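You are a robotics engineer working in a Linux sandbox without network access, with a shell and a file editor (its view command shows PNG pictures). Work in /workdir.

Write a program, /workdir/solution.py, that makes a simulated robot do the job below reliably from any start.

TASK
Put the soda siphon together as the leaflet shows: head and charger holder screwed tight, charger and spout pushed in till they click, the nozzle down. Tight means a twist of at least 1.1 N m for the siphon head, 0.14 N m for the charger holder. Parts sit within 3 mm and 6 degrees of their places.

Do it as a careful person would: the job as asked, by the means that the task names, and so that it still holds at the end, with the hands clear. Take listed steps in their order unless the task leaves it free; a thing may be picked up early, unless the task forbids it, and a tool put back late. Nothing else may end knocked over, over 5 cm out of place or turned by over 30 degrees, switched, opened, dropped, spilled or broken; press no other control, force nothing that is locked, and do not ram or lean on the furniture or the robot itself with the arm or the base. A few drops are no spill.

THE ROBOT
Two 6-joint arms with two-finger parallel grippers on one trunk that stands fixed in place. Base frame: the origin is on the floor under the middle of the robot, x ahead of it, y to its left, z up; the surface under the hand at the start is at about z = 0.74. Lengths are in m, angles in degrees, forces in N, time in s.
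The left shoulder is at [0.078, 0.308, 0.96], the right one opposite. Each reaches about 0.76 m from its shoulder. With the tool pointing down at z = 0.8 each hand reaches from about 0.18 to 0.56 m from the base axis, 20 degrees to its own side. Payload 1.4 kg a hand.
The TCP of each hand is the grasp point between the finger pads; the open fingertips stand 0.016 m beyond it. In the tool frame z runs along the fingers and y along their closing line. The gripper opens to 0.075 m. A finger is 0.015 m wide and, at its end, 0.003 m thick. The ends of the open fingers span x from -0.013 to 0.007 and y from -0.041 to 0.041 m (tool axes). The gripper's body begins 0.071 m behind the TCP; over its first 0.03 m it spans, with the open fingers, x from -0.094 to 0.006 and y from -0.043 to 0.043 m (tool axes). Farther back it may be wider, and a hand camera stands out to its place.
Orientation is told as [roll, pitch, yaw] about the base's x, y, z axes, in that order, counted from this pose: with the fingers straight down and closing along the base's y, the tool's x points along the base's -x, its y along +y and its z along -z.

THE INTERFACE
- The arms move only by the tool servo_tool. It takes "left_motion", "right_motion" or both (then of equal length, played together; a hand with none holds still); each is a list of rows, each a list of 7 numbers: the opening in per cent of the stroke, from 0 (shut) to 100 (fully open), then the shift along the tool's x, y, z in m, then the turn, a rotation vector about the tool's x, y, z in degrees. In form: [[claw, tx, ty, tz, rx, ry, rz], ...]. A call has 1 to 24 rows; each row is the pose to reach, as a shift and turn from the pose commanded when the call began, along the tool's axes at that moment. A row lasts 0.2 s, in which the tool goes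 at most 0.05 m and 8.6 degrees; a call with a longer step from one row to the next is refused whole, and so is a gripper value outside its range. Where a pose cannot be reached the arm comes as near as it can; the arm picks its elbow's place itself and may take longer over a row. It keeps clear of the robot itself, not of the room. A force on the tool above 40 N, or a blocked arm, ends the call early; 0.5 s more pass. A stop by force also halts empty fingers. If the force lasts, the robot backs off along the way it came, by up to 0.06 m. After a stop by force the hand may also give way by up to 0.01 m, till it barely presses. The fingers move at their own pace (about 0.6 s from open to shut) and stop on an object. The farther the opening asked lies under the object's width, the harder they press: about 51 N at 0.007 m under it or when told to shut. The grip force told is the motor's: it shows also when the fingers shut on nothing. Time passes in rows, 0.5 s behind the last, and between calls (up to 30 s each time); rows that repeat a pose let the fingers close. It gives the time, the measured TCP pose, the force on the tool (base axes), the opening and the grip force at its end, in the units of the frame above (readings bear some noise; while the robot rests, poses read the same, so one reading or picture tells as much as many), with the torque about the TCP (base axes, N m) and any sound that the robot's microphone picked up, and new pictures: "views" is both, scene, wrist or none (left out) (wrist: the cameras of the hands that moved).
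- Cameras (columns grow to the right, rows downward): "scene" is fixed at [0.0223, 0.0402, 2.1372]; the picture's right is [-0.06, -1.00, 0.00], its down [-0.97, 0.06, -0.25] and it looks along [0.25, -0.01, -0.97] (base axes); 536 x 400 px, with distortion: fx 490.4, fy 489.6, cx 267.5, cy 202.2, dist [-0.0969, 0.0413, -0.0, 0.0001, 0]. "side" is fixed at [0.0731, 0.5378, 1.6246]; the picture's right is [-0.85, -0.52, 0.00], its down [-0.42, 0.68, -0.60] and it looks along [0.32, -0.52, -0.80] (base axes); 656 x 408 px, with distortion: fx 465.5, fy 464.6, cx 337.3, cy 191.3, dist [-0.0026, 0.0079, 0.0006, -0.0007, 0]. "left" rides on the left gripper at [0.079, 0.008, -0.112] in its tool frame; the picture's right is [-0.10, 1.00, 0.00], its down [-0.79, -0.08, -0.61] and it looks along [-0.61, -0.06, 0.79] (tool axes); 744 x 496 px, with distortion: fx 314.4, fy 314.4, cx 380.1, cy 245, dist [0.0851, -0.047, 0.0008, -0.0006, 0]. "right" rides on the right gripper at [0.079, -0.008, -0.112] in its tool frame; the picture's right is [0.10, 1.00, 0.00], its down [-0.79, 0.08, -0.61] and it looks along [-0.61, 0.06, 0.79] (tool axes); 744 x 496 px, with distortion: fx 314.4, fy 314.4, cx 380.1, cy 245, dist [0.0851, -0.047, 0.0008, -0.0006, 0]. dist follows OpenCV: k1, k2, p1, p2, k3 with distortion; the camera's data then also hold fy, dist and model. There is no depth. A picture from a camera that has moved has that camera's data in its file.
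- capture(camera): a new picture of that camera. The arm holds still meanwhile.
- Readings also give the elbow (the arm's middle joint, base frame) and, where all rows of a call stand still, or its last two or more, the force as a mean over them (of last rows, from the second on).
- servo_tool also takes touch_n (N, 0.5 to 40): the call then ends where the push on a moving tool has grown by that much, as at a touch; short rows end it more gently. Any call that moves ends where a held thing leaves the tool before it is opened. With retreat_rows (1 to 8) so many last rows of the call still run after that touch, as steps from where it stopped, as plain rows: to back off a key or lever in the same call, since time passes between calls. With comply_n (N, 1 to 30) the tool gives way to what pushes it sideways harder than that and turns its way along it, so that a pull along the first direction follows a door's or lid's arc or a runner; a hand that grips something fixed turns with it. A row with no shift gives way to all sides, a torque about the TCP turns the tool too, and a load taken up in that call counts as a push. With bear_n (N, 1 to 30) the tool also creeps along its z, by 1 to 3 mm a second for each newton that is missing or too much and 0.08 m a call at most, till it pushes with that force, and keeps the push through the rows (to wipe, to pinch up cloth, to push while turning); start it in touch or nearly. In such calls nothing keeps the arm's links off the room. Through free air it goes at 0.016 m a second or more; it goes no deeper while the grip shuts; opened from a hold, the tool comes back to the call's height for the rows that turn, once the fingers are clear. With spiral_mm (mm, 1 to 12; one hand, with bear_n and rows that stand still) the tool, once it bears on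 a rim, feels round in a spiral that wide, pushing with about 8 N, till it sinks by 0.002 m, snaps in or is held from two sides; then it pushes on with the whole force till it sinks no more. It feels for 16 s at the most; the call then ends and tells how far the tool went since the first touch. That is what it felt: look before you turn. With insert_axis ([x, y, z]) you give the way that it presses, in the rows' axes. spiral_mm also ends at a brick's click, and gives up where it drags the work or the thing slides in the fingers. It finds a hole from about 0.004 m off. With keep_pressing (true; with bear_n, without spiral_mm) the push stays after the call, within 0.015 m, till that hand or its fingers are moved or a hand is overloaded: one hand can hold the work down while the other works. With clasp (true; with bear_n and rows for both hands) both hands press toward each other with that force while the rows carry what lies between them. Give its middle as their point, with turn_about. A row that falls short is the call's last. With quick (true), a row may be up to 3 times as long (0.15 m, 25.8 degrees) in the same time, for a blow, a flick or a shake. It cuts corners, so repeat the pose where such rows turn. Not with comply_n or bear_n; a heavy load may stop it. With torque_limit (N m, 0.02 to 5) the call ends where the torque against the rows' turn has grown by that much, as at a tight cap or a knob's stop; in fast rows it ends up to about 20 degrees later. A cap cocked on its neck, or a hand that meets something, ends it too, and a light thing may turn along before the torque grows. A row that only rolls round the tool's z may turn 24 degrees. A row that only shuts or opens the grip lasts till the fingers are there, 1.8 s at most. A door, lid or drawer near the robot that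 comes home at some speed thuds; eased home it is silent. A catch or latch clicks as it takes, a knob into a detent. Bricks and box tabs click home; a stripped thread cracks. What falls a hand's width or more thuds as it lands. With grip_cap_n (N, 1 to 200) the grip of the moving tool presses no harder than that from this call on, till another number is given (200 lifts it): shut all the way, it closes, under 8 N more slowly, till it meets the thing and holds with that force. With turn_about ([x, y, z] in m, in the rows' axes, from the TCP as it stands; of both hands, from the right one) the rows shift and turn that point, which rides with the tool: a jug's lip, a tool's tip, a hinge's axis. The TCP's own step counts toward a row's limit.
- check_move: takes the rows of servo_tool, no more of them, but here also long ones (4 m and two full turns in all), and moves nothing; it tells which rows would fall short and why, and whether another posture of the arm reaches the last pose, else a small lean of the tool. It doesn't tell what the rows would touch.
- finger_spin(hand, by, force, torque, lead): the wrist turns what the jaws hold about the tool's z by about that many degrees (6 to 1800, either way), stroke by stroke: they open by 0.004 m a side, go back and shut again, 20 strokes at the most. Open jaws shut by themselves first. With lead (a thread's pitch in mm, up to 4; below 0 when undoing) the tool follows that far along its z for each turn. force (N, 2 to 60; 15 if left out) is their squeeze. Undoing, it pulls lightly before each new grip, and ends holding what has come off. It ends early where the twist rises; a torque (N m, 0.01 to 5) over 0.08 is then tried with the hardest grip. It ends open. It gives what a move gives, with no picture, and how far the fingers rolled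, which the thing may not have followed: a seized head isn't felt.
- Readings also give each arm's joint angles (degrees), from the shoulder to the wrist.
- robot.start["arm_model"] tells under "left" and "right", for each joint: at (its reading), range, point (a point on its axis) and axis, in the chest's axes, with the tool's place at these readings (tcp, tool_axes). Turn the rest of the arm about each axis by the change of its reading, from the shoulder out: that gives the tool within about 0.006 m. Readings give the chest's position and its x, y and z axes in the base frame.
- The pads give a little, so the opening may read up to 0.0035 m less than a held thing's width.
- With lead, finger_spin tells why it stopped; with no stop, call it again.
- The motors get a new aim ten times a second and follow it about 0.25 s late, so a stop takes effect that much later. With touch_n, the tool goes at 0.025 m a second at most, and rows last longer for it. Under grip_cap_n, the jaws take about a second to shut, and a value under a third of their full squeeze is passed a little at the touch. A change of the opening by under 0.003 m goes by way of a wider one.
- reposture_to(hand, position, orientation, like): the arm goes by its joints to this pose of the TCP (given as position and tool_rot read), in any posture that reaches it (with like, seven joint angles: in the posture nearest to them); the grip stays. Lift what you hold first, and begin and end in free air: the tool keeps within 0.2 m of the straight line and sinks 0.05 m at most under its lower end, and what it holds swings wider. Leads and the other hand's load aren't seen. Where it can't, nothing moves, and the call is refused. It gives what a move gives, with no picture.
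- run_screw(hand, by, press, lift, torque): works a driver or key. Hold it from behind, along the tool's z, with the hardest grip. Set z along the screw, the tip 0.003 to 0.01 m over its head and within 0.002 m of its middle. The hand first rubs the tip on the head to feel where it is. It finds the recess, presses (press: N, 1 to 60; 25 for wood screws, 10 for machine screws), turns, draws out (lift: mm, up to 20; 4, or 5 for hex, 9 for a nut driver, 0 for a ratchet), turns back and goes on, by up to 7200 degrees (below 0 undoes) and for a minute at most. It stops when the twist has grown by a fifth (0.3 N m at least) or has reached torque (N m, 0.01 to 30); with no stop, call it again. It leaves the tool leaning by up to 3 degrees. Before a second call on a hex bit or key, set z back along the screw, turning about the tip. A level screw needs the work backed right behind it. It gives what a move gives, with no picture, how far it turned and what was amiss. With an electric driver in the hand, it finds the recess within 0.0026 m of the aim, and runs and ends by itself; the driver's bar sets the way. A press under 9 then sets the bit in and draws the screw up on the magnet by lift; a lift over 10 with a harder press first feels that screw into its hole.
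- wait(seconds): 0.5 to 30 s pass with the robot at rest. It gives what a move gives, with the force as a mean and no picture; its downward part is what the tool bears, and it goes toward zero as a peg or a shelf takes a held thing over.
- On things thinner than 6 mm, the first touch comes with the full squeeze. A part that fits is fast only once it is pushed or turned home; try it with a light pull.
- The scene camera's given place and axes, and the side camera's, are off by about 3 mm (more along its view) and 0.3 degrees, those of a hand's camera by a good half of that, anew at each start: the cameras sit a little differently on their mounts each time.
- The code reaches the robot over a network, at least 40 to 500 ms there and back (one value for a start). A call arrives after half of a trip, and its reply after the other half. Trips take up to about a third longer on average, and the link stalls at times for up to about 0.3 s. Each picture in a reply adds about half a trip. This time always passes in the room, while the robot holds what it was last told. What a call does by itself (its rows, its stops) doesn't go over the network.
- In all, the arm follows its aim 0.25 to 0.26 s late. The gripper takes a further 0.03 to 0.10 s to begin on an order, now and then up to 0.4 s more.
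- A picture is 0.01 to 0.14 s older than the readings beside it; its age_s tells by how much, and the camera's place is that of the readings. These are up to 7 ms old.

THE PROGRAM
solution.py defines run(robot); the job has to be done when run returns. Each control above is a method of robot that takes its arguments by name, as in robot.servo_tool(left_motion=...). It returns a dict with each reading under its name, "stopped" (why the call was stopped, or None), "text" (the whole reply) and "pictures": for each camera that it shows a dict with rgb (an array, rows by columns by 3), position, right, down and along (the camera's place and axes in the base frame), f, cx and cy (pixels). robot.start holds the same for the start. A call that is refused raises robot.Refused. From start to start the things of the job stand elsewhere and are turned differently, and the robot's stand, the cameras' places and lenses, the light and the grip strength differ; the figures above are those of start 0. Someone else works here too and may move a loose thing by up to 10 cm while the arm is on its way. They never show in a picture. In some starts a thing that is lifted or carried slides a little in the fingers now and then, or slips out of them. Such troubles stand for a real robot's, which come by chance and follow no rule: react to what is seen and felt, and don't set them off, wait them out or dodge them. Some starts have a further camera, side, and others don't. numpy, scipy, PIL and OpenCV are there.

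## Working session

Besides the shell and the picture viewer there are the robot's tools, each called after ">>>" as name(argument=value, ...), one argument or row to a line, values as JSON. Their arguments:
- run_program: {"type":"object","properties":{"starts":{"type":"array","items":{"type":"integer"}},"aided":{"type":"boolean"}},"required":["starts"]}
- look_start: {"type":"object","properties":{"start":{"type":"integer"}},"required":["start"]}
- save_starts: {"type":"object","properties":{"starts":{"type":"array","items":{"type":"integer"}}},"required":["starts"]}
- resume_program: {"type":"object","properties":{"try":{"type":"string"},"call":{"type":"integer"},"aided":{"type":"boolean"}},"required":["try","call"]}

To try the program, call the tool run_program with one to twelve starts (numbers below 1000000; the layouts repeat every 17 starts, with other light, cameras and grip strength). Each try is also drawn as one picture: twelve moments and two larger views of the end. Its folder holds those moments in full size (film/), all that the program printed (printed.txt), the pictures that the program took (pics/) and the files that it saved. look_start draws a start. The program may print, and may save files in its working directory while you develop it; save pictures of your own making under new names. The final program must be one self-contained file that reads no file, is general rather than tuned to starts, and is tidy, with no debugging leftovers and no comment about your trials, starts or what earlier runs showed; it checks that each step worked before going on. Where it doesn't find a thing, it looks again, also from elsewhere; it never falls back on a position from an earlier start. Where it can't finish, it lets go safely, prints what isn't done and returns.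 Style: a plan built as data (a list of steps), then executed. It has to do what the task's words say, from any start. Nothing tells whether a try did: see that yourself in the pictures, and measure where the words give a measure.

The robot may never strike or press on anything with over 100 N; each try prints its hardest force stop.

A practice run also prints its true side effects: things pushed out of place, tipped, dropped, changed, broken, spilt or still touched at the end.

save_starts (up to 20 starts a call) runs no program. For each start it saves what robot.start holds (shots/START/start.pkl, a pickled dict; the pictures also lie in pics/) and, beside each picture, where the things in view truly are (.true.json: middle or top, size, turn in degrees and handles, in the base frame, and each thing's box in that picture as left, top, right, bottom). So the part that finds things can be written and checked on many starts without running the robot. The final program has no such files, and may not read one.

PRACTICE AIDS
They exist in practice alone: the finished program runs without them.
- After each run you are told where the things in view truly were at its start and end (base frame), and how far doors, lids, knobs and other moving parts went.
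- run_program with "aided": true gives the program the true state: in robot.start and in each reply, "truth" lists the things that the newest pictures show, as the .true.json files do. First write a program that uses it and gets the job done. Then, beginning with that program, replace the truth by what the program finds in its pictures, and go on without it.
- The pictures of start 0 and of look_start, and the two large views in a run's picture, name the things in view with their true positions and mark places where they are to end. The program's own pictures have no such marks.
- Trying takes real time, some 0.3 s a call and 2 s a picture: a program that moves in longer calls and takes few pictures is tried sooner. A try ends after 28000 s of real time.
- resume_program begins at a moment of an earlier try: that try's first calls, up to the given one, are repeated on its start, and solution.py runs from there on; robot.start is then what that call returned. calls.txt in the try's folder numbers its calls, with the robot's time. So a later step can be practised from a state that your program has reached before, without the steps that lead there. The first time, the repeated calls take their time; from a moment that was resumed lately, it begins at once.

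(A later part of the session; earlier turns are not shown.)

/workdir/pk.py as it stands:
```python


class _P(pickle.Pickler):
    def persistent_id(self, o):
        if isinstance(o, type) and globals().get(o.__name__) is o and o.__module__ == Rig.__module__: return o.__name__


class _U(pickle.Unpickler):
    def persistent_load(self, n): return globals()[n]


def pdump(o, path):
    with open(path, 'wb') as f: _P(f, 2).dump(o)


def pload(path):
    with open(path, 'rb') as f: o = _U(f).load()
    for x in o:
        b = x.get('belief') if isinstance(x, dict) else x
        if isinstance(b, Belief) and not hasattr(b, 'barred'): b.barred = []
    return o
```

>>> run_program(
  starts=[47,49,66,51,53,54,56,59,60,63,64,67],
  aided=true,
)

```text
start 47: the program ran to its end; ended at 1337 s after 722 calls; force stops 0; side effects: none; picture: runs/033_start47/film.png
truly, at the start (base frame, m): siphon foot middle [0.273, -0.053, 0.751], turned -178.0 degrees; siphon bottle middle [0.332, 0.1, 0.822], turned -17.0 degrees; neck sleeve middle [0.254, 0.093, 0.768], turned 16.0 degrees; riser tube middle [0.422, -0.013, 0.75], turned 7.0 degrees; head gasket middle [0.427, -0.11, 0.743], turned 165.0 degrees; siphon head middle [0.417, -0.4, 0.774], turned -160.0 degrees; siphon spout middle [0.327, -0.285, 0.778], turned -63.0 degrees; soda charger middle [0.2, -0.3, 0.772], turned -37.0 degrees; charger holder middle [0.185, -0.235, 0.777], turned -86.0 degrees; drying block middle [0.302, -0.241, 0.76], turned -63.0 degrees; leaflet middle [0.586, -0.058, 0.873], turned -93.0 degrees; garnish tin middle [0.195, -0.59, 0.752], turned -90.0 degrees; syrup flask middle [0.265, -0.676, 0.751], turned -93.0 degrees
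truly, at the end (base frame, m): siphon foot middle [0.293, -0.066, 0.751], turned -5.0 degrees; siphon bottle middle [0.292, -0.066, 0.827], turned -23.0 degrees; neck sleeve middle [0.292, -0.067, 0.888], turned -14.0 degrees; head gasket middle [0.292, -0.067, 0.924], turned -117.0 degrees; siphon head middle [0.316, -0.067, 0.932], turned -35.0 degrees; siphon spout middle [0.264, -0.107, 0.933], turned -35.0 degrees; soda charger middle [0.334, -0.096, 0.977], turned -70.0 degrees; charger holder middle [0.335, -0.096, 0.977], turned -125.0 degrees; drying block middle [0.304, -0.242, 0.76], turned -62.0 degrees; gold strainer lid middle [0.315, 0.43, 0.764], turned -90.0 degrees; ice block middle [0.21, 0.47, 0.757], turned -96.0 degrees; gold shaker tin middle [0.315, 0.535, 0.795], turned -90.0 degrees; ice dish middle [0.21, 0.5, 0.744], turned -90.0 degrees; ice block middle [0.21, 0.53, 0.757], turned -82.0 degrees; gold shaker cap middle [0.41, 0.43, 0.751], turned -90.0 degrees; garnish tin middle [0.195, -0.59, 0.752], turned -90.0 degrees
#24 the foot is not where it was
#449 the holder has slipped out of the fingers
#515 the holder does not line up with its place
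#535 the holder does not line up with its place
#555 the holder does not line up with its place
#581 the holder is not seen going in

start 49: the program ran to its end; ended at 614 s after 260 calls; force stops 0; side effects: siphon head is still touched; picture: runs/033_start49/film.png
truly, at the start (base frame, m): siphon foot middle [0.397, 0.109, 0.751], turned 67.0 degrees; siphon bottle middle [0.283, 0.077, 0.822], turned -76.0 degrees; neck sleeve middle [0.202, 0.062, 0.768], turned -29.0 degrees; riser tube middle [0.358, -0.043, 0.75], turned 71.0 degrees; head gasket middle [0.208, 0.166, 0.743], turned 58.0 degrees; siphon head middle [0.439, -0.217, 0.774], turned 170.0 degrees; siphon spout middle [0.292, -0.22, 0.778], turned -90.0 degrees; soda charger middle [0.253, -0.28, 0.772], turned 77.0 degrees; charger holder middle [0.238, -0.006, 0.777], turned 72.0 degrees; drying block middle [0.29, -0.17, 0.76], turned -90.0 degrees; leaflet middle [0.583, 0.104, 0.873], turned -90.0 degrees; gold strainer lid middle [0.315, 0.53, 0.764], turned -90.0 degrees; gold shaker cap middle [0.41, 0.53, 0.751], turned -90.0 degrees; ice block middle [0.21, 0.57, 0.757], turned -96.0 degrees; gold shaker tin middle [0.315, 0.635, 0.795], turned -90.0 degrees; ice dish middle [0.21, 0.6, 0.744], turned -90.0 degrees
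truly, at the end (base frame, m): siphon foot middle [0.332, -0.025, 0.751], turned 104.0 degrees; siphon bottle middle [0.333, -0.026, 0.827], turned -13.0 degrees; neck sleeve middle [0.332, -0.026, 0.888], turned 48.0 degrees; riser tube middle [0.332, -0.026, 0.851], turned -19.0 degrees; head gasket middle [0.332, -0.027, 0.924], turned 125.0 degrees; siphon head middle [0.586, -0.292, 0.792], turned -40.0 degrees; siphon spout middle [0.292, -0.22, 0.778], turned -90.0 degrees; soda charger middle [0.253, -0.28, 0.772], turned 77.0 degrees; charger holder middle [0.238, -0.006, 0.777], turned 72.0 degrees; gold strainer lid middle [0.315, 0.53, 0.764], turned -90.0 degrees; drying block middle [0.29, -0.17, 0.76], turned -90.0 degrees; ice block middle [0.21, 0.57, 0.757], turned -96.0 degrees; gold shaker cap middle [0.41, 0.53, 0.751], turned -90.0 degrees; gold shaker tin middle [0.315, 0.635, 0.795], turned -90.0 degrees; ice dish middle [0.21, 0.6, 0.744], turned -90.0 degrees; ice block middle [0.21, 0.63, 0.757], turned -82.0 degrees
truly, parts that move: blue pizza box inner wall turns from 90 (shut) to 0 (open) degrees: 0 at the start, 0 to 0 on the way, 0 at the end; blue pizza box wall top turns from 90 (shut) to 0 (open) degrees: -0 at the start, -0 to -0 on the way, -0 at the end
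#102 the sleeve has slipped out of the fingers
#233 the head has slipped out of the fingers
#247 no hand can put the head in another place
#260 the head cannot be put down as it is held
#260 no hand can put the head in another place
#260 no hand can put the head in another place
#260 no hand can put the head in another place
#260 no hand can put the head in another place
#260 no hand can put the head in another place
#260 no hand can put the head in another place
#260 no hand can put the head in another place
FAILED 6 fit ['head']

start 66: the program ran to its end; ended at 1662 s after 790 calls; force stops 0; side effects: none; picture: runs/033_start66/film.png
truly, at the start (base frame, m): siphon foot middle [0.397, 0.108, 0.751], turned 67.0 degrees; siphon bottle middle [0.283, 0.077, 0.822], turned -76.0 degrees; neck sleeve middle [0.202, 0.062, 0.768], turned -29.0 degrees; riser tube middle [0.358, -0.043, 0.75], turned 71.0 degrees; head gasket middle [0.208, 0.166, 0.743], turned 58.0 degrees; siphon head middle [0.439, -0.217, 0.774], turned 170.0 degrees; siphon spout middle [0.292, -0.22, 0.778], turned -90.0 degrees; soda charger middle [0.253, -0.28, 0.772], turned 77.0 degrees; charger holder middle [0.238, -0.006, 0.777], turned 72.0 degrees; drying block middle [0.29, -0.17, 0.76], turned -90.0 degrees; leaflet middle [0.583, 0.104, 0.873], turned -90.0 degrees
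truly, at the end (base frame, m): siphon foot middle [0.319, -0.032, 0.751], turned -143.0 degrees; siphon bottle middle [0.318, -0.033, 0.827], turned -7.0 degrees; neck sleeve middle [0.318, -0.033, 0.888], turned -157.0 degrees; riser tube middle [0.318, -0.033, 0.851], turned 59.0 degrees; head gasket middle [0.318, -0.033, 0.924], turned -164.0 degrees; siphon head middle [0.342, -0.031, 0.932], turned -29.0 degrees; siphon spout middle [0.287, -0.072, 0.945], turned 151.0 degrees; charger holder middle [0.364, -0.058, 0.977], turned 0.0 degrees; gold strainer lid middle [0.315, 0.53, 0.764], turned -90.0 degrees; garnish tin middle [0.195, -0.49, 0.752], turned -90.0 degrees; drying block middle [0.294, -0.171, 0.76], turned -88.0 degrees; ice block middle [0.21, 0.57, 0.757], turned -96.0 degrees; gold shaker cap middle [0.41, 0.53, 0.751], turned -90.0 degrees; syrup flask middle [0.265, -0.576, 0.751], turned -93.0 degrees; gold shaker tin middle [0.315, 0.635, 0.795], turned -90.0 degrees; ice dish middle [0.21, 0.6, 0.744], turned -90.0 degrees
truly, parts that move: blue pizza box inner wall turns from 90 (shut) to 0 (open) degrees: 0 at the start, 0 to 0 on the way, 0 at the end; blue pizza box wall top turns from 90 (shut) to 0 (open) degrees: -0 at the start, -0 to -0 on the way, -0 at the end
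#202 the head has slipped out of the fingers
#212 the head is not where it was
#426 the spout has slipped out of the fingers
#530 the charger has slipped out of the fingers
#603 the holder has slipped out of the fingers

start 51: the program ran to its end; ended at 1344 s after 591 calls; force stops 0; side effects: none; picture: runs/033_start51/film.png
truly, at the start (base frame, m): siphon foot middle [0.489, -0.088, 0.751], turned 30.0 degrees; siphon bottle middle [0.423, 0.121, 0.822], turned 33.0 degrees; neck sleeve middle [0.487, 0.026, 0.768], turned -180.0 degrees; riser tube middle [0.552, 0.033, 0.75], turned -172.0 degrees; head gasket middle [0.537, 0.142, 0.743], turned 130.0 degrees; siphon head middle [0.352, -0.027, 0.774], turned 160.0 degrees; siphon spout middle [0.319, -0.327, 0.778], turned -104.0 degrees; soda charger middle [0.485, -0.351, 0.772], turned 150.0 degrees; charger holder middle [0.517, -0.209, 0.777], turned -31.0 degrees; ice block middle [0.31, 0.47, 0.757], turned -96.0 degrees; ice block middle [0.31, 0.53, 0.757], turned -82.0 degrees; ice dish middle [0.31, 0.5, 0.744], turned -90.0 degrees; gold strainer lid middle [0.415, 0.43, 0.764], turned -90.0 degrees; gold shaker tin middle [0.415, 0.535, 0.795], turned -90.0 degrees; drying block middle [0.329, -0.278, 0.76], turned -104.0 degrees; gold shaker cap middle [0.51, 0.43, 0.751], turned -90.0 degrees
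truly, at the end (base frame, m): siphon foot middle [0.322, -0.118, 0.751], turned -166.0 degrees; siphon bottle middle [0.323, -0.119, 0.827], turned -103.0 degrees; neck sleeve middle [0.322, -0.119, 0.888], turned 77.0 degrees; riser tube middle [0.323, -0.119, 0.851], turned 92.0 degrees; head gasket middle [0.478, 0.053, 0.755], turned 133.0 degrees; siphon head middle [0.352, -0.027, 0.774], turned 160.0 degrees; siphon spout middle [0.319, -0.327, 0.778], turned -104.0 degrees; soda charger middle [0.485, -0.351, 0.772], turned 150.0 degrees; charger holder middle [0.517, -0.209, 0.777], turned -31.0 degrees; drying block middle [0.329, -0.278, 0.76], turned -104.0 degrees; ice block middle [0.31, 0.47, 0.757], turned -96.0 degrees; gold strainer lid middle [0.415, 0.43, 0.764], turned -90.0 degrees; ice dish middle [0.31, 0.5, 0.744], turned -90.0 degrees; ice block middle [0.31, 0.53, 0.757], turned -82.0 degrees; garnish tin middle [0.295, -0.59, 0.752], turned -90.0 degrees; gold shaker tin middle [0.415, 0.535, 0.795], turned -90.0 degrees
#83 the sleeve has slipped out of the fingers
#121 the sleeve does not go in
#139 the sleeve does not go in
#158 the sleeve does not go in
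#176 the sleeve does not go in
#259 the gasket has slipped out of the fingers
#301 the gasket is nowhere to be seen
#337 the gasket is nowhere to be seen
#374 the gasket is nowhere to be seen
#411 the gasket is nowhere to be seen
#447 the gasket is nowhere to be seen
#483 the gasket is nowhere to be seen
#519 the gasket is nowhere to be seen
#555 the gasket is nowhere to be seen
#591 the gasket is nowhere to be seen
FAILED 5 fit ['gasket']

start 53: the program ran to its end; ended at 1121 s after 577 calls; force stops 12, the hardest at 49 N; side effects: siphon head is still touched; picture: runs/033_start53/film.png
truly, at the start (base frame, m): siphon foot middle [0.394, 0.05, 0.751], turned 170.0 degrees; siphon bottle middle [0.31, -0.058, 0.822], turned -79.0 degrees; neck sleeve middle [0.278, -0.142, 0.768], turned 81.0 degrees; riser tube middle [0.257, -0.264, 0.75], turned -25.0 degrees; head gasket middle [0.334, 0.186, 0.743], turned 144.0 degrees; siphon head middle [0.577, -0.432, 0.774], turned -59.0 degrees; siphon spout middle [0.447, -0.257, 0.778], turned -60.0 degrees; soda charger middle [0.433, -0.103, 0.772], turned -167.0 degrees; charger holder middle [0.365, -0.344, 0.777], turned -28.0 degrees; drying block middle [0.42, -0.215, 0.76], turned -60.0 degrees; leaflet middle [0.639, -0.12, 0.873], turned -91.0 degrees; gold strainer lid middle [0.365, 0.38, 0.764], turned -90.0 degrees; gold shaker cap middle [0.46, 0.38, 0.751], turned -90.0 degrees; ice block middle [0.26, 0.42, 0.757], turned -96.0 degrees; ice dish middle [0.26, 0.45, 0.744], turned -90.0 degrees; gold shaker tin middle [0.365, 0.485, 0.795], turned -90.0 degrees
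truly, at the end (base frame, m): siphon foot middle [0.315, -0.043, 0.751], turned -161.0 degrees; siphon bottle middle [0.314, -0.042, 0.827], turned 16.0 degrees; neck sleeve middle [0.315, -0.042, 0.888], turned -137.0 degrees; riser tube middle [0.315, -0.042, 0.851], turned 157.0 degrees; head gasket middle [0.315, -0.042, 0.924], turned 117.0 degrees; siphon head middle [0.338, -0.042, 0.932], turned -31.0 degrees; siphon spout middle [0.289, -0.235, 0.746], turned 0.0 degrees; soda charger middle [0.431, -0.103, 0.772], turned -166.0 degrees; charger holder middle [0.365, -0.344, 0.777], turned -28.0 degrees; drying block middle [0.419, -0.216, 0.76], turned -61.0 degrees; leaflet middle [0.639, -0.12, 0.873], turned -91.0 degrees; garnish tin middle [0.245, -0.64, 0.752], turned -90.0 degrees
#358 the spout has slipped out of the fingers
#383 no hand can put the spout in another place
#434 the spout cannot be put down as it is held
#452 the spout cannot be put down as it is held
#468 the hand does not get to the spout
#493 the fingers did not close on the spout
#526 the fingers did not close on the spout
#559 the hand does not get to the spout
#568 the hand does not get to the spout
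#577 the hand does not get to the spout
FAILED 9 fit ['spout']

start 54: the program ran to its end; ended at 1493 s after 659 calls; force stops 0; side effects: none; picture: runs/033_start54/film.png
truly, at the start (base frame, m): siphon foot middle [0.407, -0.029, 0.751], turned 4.0 degrees; siphon bottle middle [0.268, 0.033, 0.822], turned 55.0 degrees; neck sleeve middle [0.371, 0.107, 0.768], turned 118.0 degrees; riser tube middle [0.223, -0.098, 0.75], turned -41.0 degrees; head gasket middle [0.342, 0.198, 0.743], turned 116.0 degrees; siphon head middle [0.353, -0.268, 0.774], turned -84.0 degrees; siphon spout middle [0.238, -0.321, 0.778], turned -83.0 degrees; soda charger middle [0.441, -0.341, 0.772], turned 72.0 degrees; charger holder middle [0.441, -0.143, 0.777], turned -25.0 degrees; drying block middle [0.23, -0.272, 0.76], turned -83.0 degrees; leaflet middle [0.594, -0.07, 0.873], turned -90.0 degrees; gold strainer lid middle [0.315, 0.43, 0.764], turned -90.0 degrees; gold shaker cap middle [0.41, 0.43, 0.751], turned -90.0 degrees; ice block middle [0.21, 0.47, 0.757], turned -96.0 degrees
truly, at the end (base frame, m): siphon foot middle [0.347, -0.089, 0.751], turned -73.0 degrees; siphon bottle middle [0.348, -0.088, 0.827], turned 122.0 degrees; head gasket middle [0.347, -0.088, 0.924], turned -121.0 degrees; siphon head middle [0.371, -0.089, 0.932], turned -36.0 degrees; siphon spout middle [0.349, -0.265, 0.746], turned 121.0 degrees; soda charger middle [0.441, -0.341, 0.772], turned 72.0 degrees; charger holder middle [0.441, -0.143, 0.777], turned -25.0 degrees; drying block middle [0.232, -0.273, 0.76], turned -82.0 degrees; gold strainer lid middle [0.315, 0.43, 0.764], turned -90.0 degrees; ice block middle [0.21, 0.47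, 0.757], turned -96.0 degrees; gold shaker tin middle [0.315, 0.535, 0.795], turned -90.0 degrees; leaflet middle [0.595, -0.07, 0.873], turned -90.0 degrees; ice dish middle [0.21, 0.5, 0.744], turned -90.0 degrees; ice block middle [0.21, 0.53, 0.757], turned -82.0 degrees; gold shaker cap middle [0.41, 0.43, 0.751], turned -90.0 degrees; garnish tin middle [0.195, -0.59, 0.752], turned -90.0 degrees
#199 the head has slipped out of the fingers
#396 the spout has slipped out of the fingers
#420 no hand can put the spout in another place
CRASH AttributeError("'NoneType' object has no attribute 'at'")
#447 'NoneType' object has no attribute 'at'
CRASH AttributeError("'NoneType' object has no attribute 'at'")
#478 'NoneType' object has no attribute 'at'
CRASH AttributeError("'NoneType' object has no attribute 'at'")
#507 'NoneType' object has no attribute 'at'
CRASH AttributeError("'NoneType' object has no attribute 'at'")
#538 'NoneType' object has no attribute 'at'
CRASH AttributeError("'NoneType' object has no attribute 'at'")
#569 'NoneType' object has no attribute 'at'
CRASH AttributeError("'NoneType' object has no attribute 'at'")
#599 'NoneType' object has no attribute 'at'
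CRASH AttributeError("'NoneType' object has no attribute 'at'")
#628 'NoneType' object has no attribute 'at'
CRASH AttributeError("'NoneType' object has no attribute 'at'")
#659 'NoneType' object has no attribute 'at'
FAILED 9 fit ['spout']

start 56: the program ran to its end; ended at 765 s after 325 calls; force stops 0; side effects: none; picture: runs/033_start56/film.png
truly, at the start (base frame, m): siphon foot middle [0.409, 0.031, 0.751], turned -72.0 degrees; siphon bottle middle [0.534, 0.123, 0.822], turned 100.0 degrees; neck sleeve middle [0.36, -0.153, 0.768], turned -111.0 degrees; riser tube middle [0.274, -0.19, 0.75], turned -162.0 degrees; head gasket middle [0.29, 0.146, 0.743], turned -115.0 degrees; siphon head middle [0.277, -0.017, 0.774], turned 13.0 degrees; siphon spout middle [0.342, -0.32, 0.778], turned -90.0 degrees; soda charger middle [0.306, -0.136, 0.772], turned 157.0 degrees; charger holder middle [0.258, -0.379, 0.777], turned 77.0 degrees; drying block middle [0.34, -0.27, 0.76], turned -90.0 degrees; leaflet middle [0.638, -0.19, 0.873], turned -93.0 degrees; garnish tin middle [0.245, -0.59, 0.752], turned -90.0 degrees; gold strainer lid middle [0.365, 0.43, 0.764], turned -90.0 degrees
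truly, at the end (base frame, m): siphon foot middle [0.356, 0.102, 0.751], turned -150.0 degrees; siphon bottle middle [0.643, 0.458, 0.77], turned -124.0 degrees; neck sleeve middle [0.36, -0.153, 0.768], turned -111.0 degrees; riser tube middle [0.274, -0.19, 0.75], turned -162.0 degrees; head gasket middle [0.29, 0.146, 0.743], turned -115.0 degrees; siphon head middle [0.277, -0.017, 0.774], turned 13.0 degrees; siphon spout middle [0.342, -0.32, 0.778], turned -90.0 degrees; soda charger middle [0.306, -0.136, 0.772], turned 157.0 degrees; charger holder middle [0.258, -0.379, 0.777], turned 77.0 degrees; drying block middle [0.34, -0.27, 0.76], turned -90.0 degrees; garnish tin middle [0.245, -0.59, 0.752], turned -90.0 degrees; ice block middle [0.26, 0.47, 0.757], turned -96.0 degrees; gold strainer lid middle [0.365, 0.43, 0.764], turned -90.0 degrees; gold shaker tin middle [0.365, 0.535, 0.795], turned -90.0 degrees; ice dish middle [0.26, 0.5, 0.744], turned -90.0 degrees; ice block middle [0.26, 0.53, 0.757], turned -82.0 degrees
#46 the bottle has slipped out of the fingers
#60 the bottle has slipped out of the fingers
#101 the left hand cannot reach its goal
#138 the left hand cannot reach its goal
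#193 the left hand cannot reach its goal
#201 the bottle did not stay where it was put
#232 the bottle is nowhere to be seen
#264 the bottle is nowhere to be seen
#294 the bottle is nowhere to be seen
#325 the bottle is nowhere to be seen
FAILED 2 fit ['bottle']

start 59: the program ran to its end; ended at 1672 s after 750 calls; force stops 0; side effects: none; picture: runs/033_start59/film.png
truly, at the start (base frame, m): siphon foot middle [0.465, -0.149, 0.751], turned -87.0 degrees; siphon bottle middle [0.495, 0.149, 0.822], turned 68.0 degrees; neck sleeve middle [0.409, 0.018, 0.768], turned -153.0 degrees; riser tube middle [0.304, -0.101, 0.75], turned 74.0 degrees; head gasket middle [0.367, 0.087, 0.743], turned 47.0 degrees; siphon head middle [0.44, -0.288, 0.774], turned 72.0 degrees; siphon spout middle [0.325, -0.382, 0.778], turned -65.0 degrees; soda charger middle [0.48, -0.413, 0.772], turned -57.0 degrees; charger holder middle [0.322, -0.212, 0.777], turned 28.0 degrees; drying block middle [0.302, -0.337, 0.76], turned -65.0 degrees; leaflet middle [0.644, -0.12, 0.873], turned -90.0 degrees; garnish tin middle [0.245, -0.64, 0.752], turned -90.0 degrees; gold strainer lid middle [0.365, 0.38, 0.764], turned -90.0 degrees; ice block middle [0.26, 0.42, 0.757], turned -96.0 degrees; gold shaker cap middle [0.46, 0.38, 0.751], turned -90.0 degrees
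truly, at the end (base frame, m): siphon foot middle [0.317, -0.026, 0.751], turned -179.0 degrees; siphon bottle middle [0.316, -0.026, 0.827], turned -155.0 degrees; neck sleeve middle [0.316, -0.026, 0.888], turned -14.0 degrees; riser tube middle [0.316, -0.026, 0.851], turned -32.0 degrees; head gasket middle [0.316, -0.026, 0.924], turned -71.0 degrees; siphon head middle [0.34, -0.023, 0.932], turned -27.0 degrees; siphon spout middle [0.293, -0.069, 0.933], turned -27.0 degrees; soda charger middle [0.363, -0.049, 0.977], turned 45.0 degrees; charger holder middle [0.362, -0.05, 0.977], turned 146.0 degrees; drying block middle [0.305, -0.338, 0.76], turned -63.0 degrees; ice block middle [0.26, 0.42, 0.757], turned -96.0 degrees; gold strainer lid middle [0.365, 0.38, 0.764], turned -90.0 degrees; ice dish middle [0.26, 0.45, 0.744], turned -90.0 degrees; ice block middle [0.26, 0.48, 0.757], turned -82.0 degrees; gold shaker tin middle [0.365, 0.485, 0.795], turned -90.0 degrees; gold shaker cap middle [0.46, 0.38, 0.751], turned -90.0 degrees
#49 the bottle has slipped out of the fingers
#142 the tube has slipped out of the fingers
#220 the head has slipped out of the fingers
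#428 the spout has slipped out of the fingers
#487 the charger has slipped out of the fingers
#551 the holder has slipped out of the fingers

start 60: the program ran to its end; ended at 1477 s after 706 calls; force stops 0; side effects: none; picture: runs/033_start60/film.png
truly, at the start (base frame, m): siphon foot middle [0.353, -0.092, 0.751], turned -178.0 degrees; siphon bottle middle [0.427, 0.233, 0.822], turned 85.0 degrees; neck sleeve middle [0.356, 0.059, 0.768], turned 2.0 degrees; riser tube middle [0.474, 0.074, 0.75], turned 96.0 degrees; head gasket middle [0.452, 0.011, 0.743], turned -97.0 degrees; siphon head middle [0.501, -0.13, 0.774], turned -139.0 degrees; siphon spout middle [0.392, -0.32, 0.778], turned -90.0 degrees; soda charger middle [0.494, -0.406, 0.772], turned 161.0 degrees; charger holder middle [0.327, -0.415, 0.777], turned 116.0 degrees; drying block middle [0.39, -0.27, 0.76], turned -90.0 degrees; ice block middle [0.31, 0.47, 0.757], turned -96.0 degrees; gold strainer lid middle [0.415, 0.43, 0.764], turned -90.0 degrees; ice dish middle [0.31, 0.5, 0.744], turned -90.0 degrees; gold shaker tin middle [0.415, 0.535, 0.795], turned -90.0 degrees; ice block middle [0.31, 0.53, 0.757], turned -82.0 degrees; gold shaker cap middle [0.51, 0.43, 0.751], turned -90.0 degrees
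truly, at the end (base frame, m): siphon foot middle [0.315, -0.074, 0.751], turned 32.0 degrees; siphon bottle middle [0.314, -0.075, 0.827], turned 33.0 degrees; neck sleeve middle [0.314, -0.075, 0.888], turned 98.0 degrees; riser tube middle [0.314, -0.075, 0.851], turned 25.0 degrees; head gasket middle [0.314, -0.075, 0.924], turned 57.0 degrees; siphon head middle [0.338, -0.078, 0.932], turned -40.0 degrees; siphon spout middle [0.282, -0.113, 0.933], turned -40.0 degrees; soda charger middle [0.354, -0.108, 0.977], turned -3.0 degrees; charger holder middle [0.354, -0.108, 0.977], turned 58.0 degrees; ice block middle [0.31, 0.47, 0.757], turned -96.0 degrees; drying block middle [0.389, -0.27, 0.76], turned -90.0 degrees; gold strainer lid middle [0.415, 0.43, 0.764], turned -90.0 degrees; ice dish middle [0.31, 0.5, 0.744], turned -90.0 degrees; gold shaker tin middle [0.415, 0.535, 0.795], turned -90.0 degrees; garnish tin middle [0.295, -0.59, 0.752], turned -90.0 degrees; gold shaker cap middle [0.51, 0.43, 0.751], turned -90.0 degrees
truly, parts that move: blue pizza box inner wall turns from 90 (shut) to 0 (open) degrees: 0 at the start, 0 to 0 on the way, 0 at the end; blue pizza box left front ear turns from 90 (shut) to 0 (open) degrees: -0 at the start, -0 to -0 on the way, -0 at the end; blue pizza box wall top turns from 90 (shut) to 0 (open) degrees: -0 at the start, -0 to -0 on the way, -0 at the end
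#113 the tube has slipped out of the fingers
#214 the head has slipped out of the fingers
#472 the charger has slipped out of the fingers
#541 the holder has slipped out of the fingers

start 63: the program ran to its end; ended at 1744 s after 759 calls; force stops 0; side effects: none; picture: runs/033_start63/film.png
truly, at the start (base frame, m): siphon foot middle [0.367, 0.061, 0.751], turned 56.0 degrees; siphon bottle middle [0.322, 0.281, 0.822], turned 61.0 degrees; neck sleeve middle [0.415, 0.174, 0.768], turned 78.0 degrees; riser tube middle [0.22, -0.171, 0.75], turned 12.0 degrees; head gasket middle [0.206, 0.267, 0.743], turned 169.0 degrees; siphon head middle [0.405, -0.139, 0.774], turned 59.0 degrees; siphon spout middle [0.284, -0.182, 0.778], turned -92.0 degrees; soda charger middle [0.253, 0.006, 0.772], turned -38.0 degrees; charger holder middle [0.301, -0.309, 0.777], turned 121.0 degrees; drying block middle [0.283, -0.132, 0.76], turned -92.0 degrees; leaflet middle [0.594, 0.03, 0.873], turned -90.0 degrees; gold strainer lid middle [0.315, 0.53, 0.764], turned -90.0 degrees; gold shaker cap middle [0.41, 0.53, 0.751], turned -90.0 degrees; ice block middle [0.21, 0.57, 0.757], turned -96.0 degrees
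truly, at the end (base frame, m): siphon foot middle [0.345, -0.001, 0.751], turned 76.0 degrees; siphon bottle middle [0.344, -0.001, 0.827], turned -131.0 degrees; neck sleeve middle [0.345, -0.001, 0.888], turned 128.0 degrees; siphon head middle [0.368, 0.002, 0.932], turned -27.0 degrees; siphon spout middle [0.322, -0.045, 0.933], turned -27.0 degrees; charger holder middle [0.391, -0.025, 0.977], turned 100.0 degrees; garnish tin middle [0.195, -0.49, 0.752], turned -90.0 degrees; gold strainer lid middle [0.315, 0.53, 0.764], turned -90.0 degrees; ice block middle [0.21, 0.57, 0.757], turned -96.0 degrees; syrup flask middle [0.265, -0.576, 0.751], turned -93.0 degrees; drying block middle [0.29, -0.133, 0.76], turned -89.0 degrees; gold shaker cap middle [0.41, 0.53, 0.751], turned -90.0 degrees; gold shaker tin middle [0.315, 0.635, 0.795], turned -90.0 degrees; gin flask middle [0.125, -0.574, 0.751], turned -86.0 degrees; ice dish middle [0.21, 0.6, 0.744], turned -90.0 degrees; blue pizza box inner wall middle [0.195, -0.684, 0.741], turned to 0.0 degrees (shut 90.0, open 0.0)
truly, parts that move: blue pizza box inner wall turns from 90 (shut) to 0 (open) degrees: 0 at the start, 0 to 0 on the way, 0 at the end; blue pizza box wall top turns from 90 (shut) to 0 (open) degrees: -0 at the start, -0 to -0 on the way, -0 at the end
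#88 the sleeve has slipped out of the fingers
#245 the head does not go in
#447 the spout has slipped out of the fingers

start 64: the program ran to its end; ended at 1193 s after 577 calls; force stops 0; side effects: siphon head is still touched; siphon spout is still touched; picture: runs/033_start64/film.png
truly, at the start (base frame, m): siphon foot middle [0.273, -0.053, 0.751], turned -178.0 degrees; siphon bottle middle [0.332, 0.1, 0.822], turned -17.0 degrees; neck sleeve middle [0.254, 0.093, 0.768], turned 16.0 degrees; riser tube middle [0.422, -0.013, 0.75], turned 7.0 degrees; head gasket middle [0.427, -0.11, 0.743], turned 165.0 degrees; siphon head middle [0.417, -0.4, 0.774], turned -160.0 degrees; siphon spout middle [0.327, -0.285, 0.778], turned -63.0 degrees; soda charger middle [0.2, -0.3, 0.772], turned -37.0 degrees; charger holder middle [0.185, -0.235, 0.777], turned -86.0 degrees; drying block middle [0.302, -0.241, 0.76], turned -63.0 degrees; gold strainer lid middle [0.315, 0.43, 0.764], turned -90.0 degrees; gold shaker tin middle [0.315, 0.535, 0.795], turned -90.0 degrees; gold shaker cap middle [0.41, 0.43, 0.751], turned -90.0 degrees; ice block middle [0.21, 0.47, 0.757], turned -96.0 degrees; ice dish middle [0.21, 0.5, 0.744], turned -90.0 degrees; ice block middle [0.21, 0.53, 0.757], turned -82.0 degrees
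truly, at the end (base frame, m): siphon foot middle [0.299, -0.059, 0.751], turned -15.0 degrees; siphon bottle middle [0.298, -0.059, 0.828], turned -51.0 degrees; neck sleeve middle [0.297, -0.059, 0.888], turned -16.0 degrees; riser tube middle [0.298, -0.059, 0.852], turned 158.0 degrees; head gasket middle [0.297, -0.059, 0.925], turned 164.0 degrees; siphon head middle [0.321, -0.063, 0.933], turned -43.0 degrees; siphon spout middle [0.399, -0.175, 0.795], turned -177.0 degrees; soda charger middle [0.2, -0.3, 0.772], turned -37.0 degrees; charger holder middle [0.185, -0.235, 0.777], turned -86.0 degrees; drying block middle [0.303, -0.242, 0.76], turned -63.0 degrees; leaflet middle [0.586, -0.058, 0.873], turned -93.0 degrees
#116 the tube has slipped out of the fingers
#174 the gasket has slipped out of the fingers
#406 the spout has slipped out of the fingers
#472 the spout cannot be put down as it is held
#472 no hand can put the spout in another place
#472 no hand can put the spout in another place
#487 the spout cannot be put down as it is held
#516 the spout cannot be put down as it is held
#531 the spout cannot be put down as it is held
#546 the spout cannot be put down as it is held
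#561 the spout cannot be put down as it is held
#577 the spout cannot be put down as it is held
FAILED 9 fit ['spout']

start 67: the program ran to its end; ended at 1283 s after 630 calls; force stops 0; side effects: none; picture: runs/033_start67/film.png
truly, at the start (base frame, m): siphon foot middle [0.343, 0.187, 0.751], turned 98.0 degrees; siphon bottle middle [0.389, -0.168, 0.822], turned 79.0 degrees; neck sleeve middle [0.39, -0.078, 0.768], turned 82.0 degrees; riser tube middle [0.494, 0.001, 0.75], turned 6.0 degrees; head gasket middle [0.334, -0.069, 0.743], turned -165.0 degrees; siphon head middle [0.458, -0.316, 0.774], turned -115.0 degrees; siphon spout middle [0.355, -0.356, 0.778], turned -90.0 degrees; soda charger middle [0.298, -0.162, 0.772], turned 167.0 degrees; charger holder middle [0.561, -0.336, 0.777], turned 120.0 degrees; drying block middle [0.353, -0.306, 0.76], turned -90.0 degrees; gold strainer lid middle [0.365, 0.43, 0.764], turned -90.0 degrees; leaflet middle [0.644, -0.07, 0.873], turned -90.0 degrees; garnish tin middle [0.245, -0.59, 0.752], turned -90.0 degrees; ice block middle [0.26, 0.47, 0.757], turned -96.0 degrees
truly, at the end (base frame, m): siphon foot middle [0.285, -0.057, 0.751], turned -62.0 degrees; siphon bottle middle [0.284, -0.057, 0.827], turned 39.0 degrees; neck sleeve middle [0.284, -0.056, 0.888], turned -24.0 degrees; riser tube middle [0.284, -0.057, 0.851], turned 91.0 degrees; head gasket middle [0.284, -0.057, 0.924], turned -147.0 degrees; siphon head middle [0.308, -0.055, 0.932], turned -30.0 degrees; siphon spout middle [0.261, -0.1, 0.933], turned -30.0 degrees; soda charger middle [0.261, -0.122, 0.748], turned 52.0 degrees; charger holder middle [0.561, -0.336, 0.777], turned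 120.0 degrees; drying block middle [0.356, -0.309, 0.76], turned -90.0 degrees; garnish tin middle [0.245, -0.59, 0.752], turned -90.0 degrees; leaflet middle [0.65, -0.069, 0.873], turned -89.0 degrees; syrup flask middle [0.315, -0.676, 0.751], turned -93.0 degrees; gin flask middle [0.175, -0.674, 0.751], turned -86.0 degrees
truly, parts that move: blue pizza box inner wall turns from 90 (shut) to 0 (open) degrees: 0 at the start, 0 to 0 on the way, 0 at the end
#49 the foot is not where it was
#86 the bottle has slipped out of the fingers
#117 the bottle is nowhere to be seen
#219 the tube has slipped out of the fingers
#301 the head has slipped out of the fingers
#526 no hand can put the charger in another place
#540 no hand can put the charger in another place
#550 no hand can put the charger in another place
#561 no hand can put the charger in another place
#573 no hand can put the charger in another place
#585 no hand can put the charger in another place
#597 no hand can put the charger in another place
#609 no hand can put the charger in another place
#620 no hand can put the charger in another place
#630 no hand can put the charger in another place
FAILED 10 fit ['charger']
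```

```bash
cd /workdir; ls; wc -l src/*.py; cat mk.sh; cat show.sh; ls runs 2>/dev/null | tail -5; ls -d */ | head -80
```

```text
an1.py
an10.py
an11.py
an12.py
an13.py
an2.py
an20.py
an21.py
an22.py
an3.py
an4.py
an5.py
an6.py
an7.py
an8.py
an9.py
ba.py
bak
boxfit.py
db3.pkl
db4.pkl
dev.py
drop.py
dv.py
e1.py
e2.py
e3.py
e4.py
e5.py
ed.py
explib.py
g.txt
kin.py
lib.py
main_a.py
main_b.py
mk.sh
o1.txt
o2.txt
p1.py
p2.py
p3.py
p4.py
p5.py
p6.py
p7.py
p8.py
p9.py
pics
pk.py
poses.pkl
runs
shots
show.sh
slides.py
solution.py
src
start0
t1.py
t10.py
t11.py
t12.py
t13.py
t14.py
t15.py
t16.py
t17.py
t18.py
t19.py
t2.py
t20.py
t21.py
t22.py
t23.py
t24.py
t25.py
t26.py
t27.py
t28.py
t29.py
t3.py
t30.py
t31.py
t32.py
t33.py
t34.py
t35.py
t36.py
t37.py
t4.py
t40.py
t41.py
t42.py
t43.py
t44.py
t45.py
t46.py
t47.py
t48.py
t49.py
t5.py
t50.py
t51.py
t52.py
t6.py
t7.py
t8.py
t9.py
truth.py
v
v.png
vblack.png
vgold.png
vt.py
x1.py
x2.py
x3.py
x4.py
x5.py
x6.py
x7.py
   331 src/a_geom.py
    64 src/b_shapes.py
    84 src/c_arm.py
   190 src/d_belief.py
   270 src/e_vision.py
   299 src/f_find.py
   143 src/g_space.py
   231 src/h_motion.py
   365 src/i_plan.py
   563 src/j_job.py
    46 src/k_main.py
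  2586 total
#!/bin/bash
# mk.sh [resume state] [extra file]: development build
cd /workdir
{ echo 'import os; os.environ["OMP_NUM_THREADS"]="1"; os.environ["OPENBLAS_NUM_THREADS"]="1"'; cat src/[a-y]_*.py dev.py pk.py; echo "RESUME = '${1:+/workdir/runs/$1}'"; [ -n "$2" ] && cat $2; } > solution.py
python3 -c "import ast;ast.parse(open('solution.py').read())"
#!/bin/bash
# show.sh RUN from-pattern [lines]
grep -v "go miss" /workdir/runs/$1/log.txt | awk "/$2/,0" | grep -v '^  File\|^    ~\|^    [a-z_]*(' | grep -v "^ #.*servo.*n[1-4] p.*/[0-9]*  *$" | sed 's/ T\[[^]]*\]//; s/  */ /g' | cut -c1-${4:-175} | head -${3:-70}
033_start60
033_start63
033_start64
033_start66
033_start67
bak/
pics/
runs/
shots/
src/
start0/
v/
```

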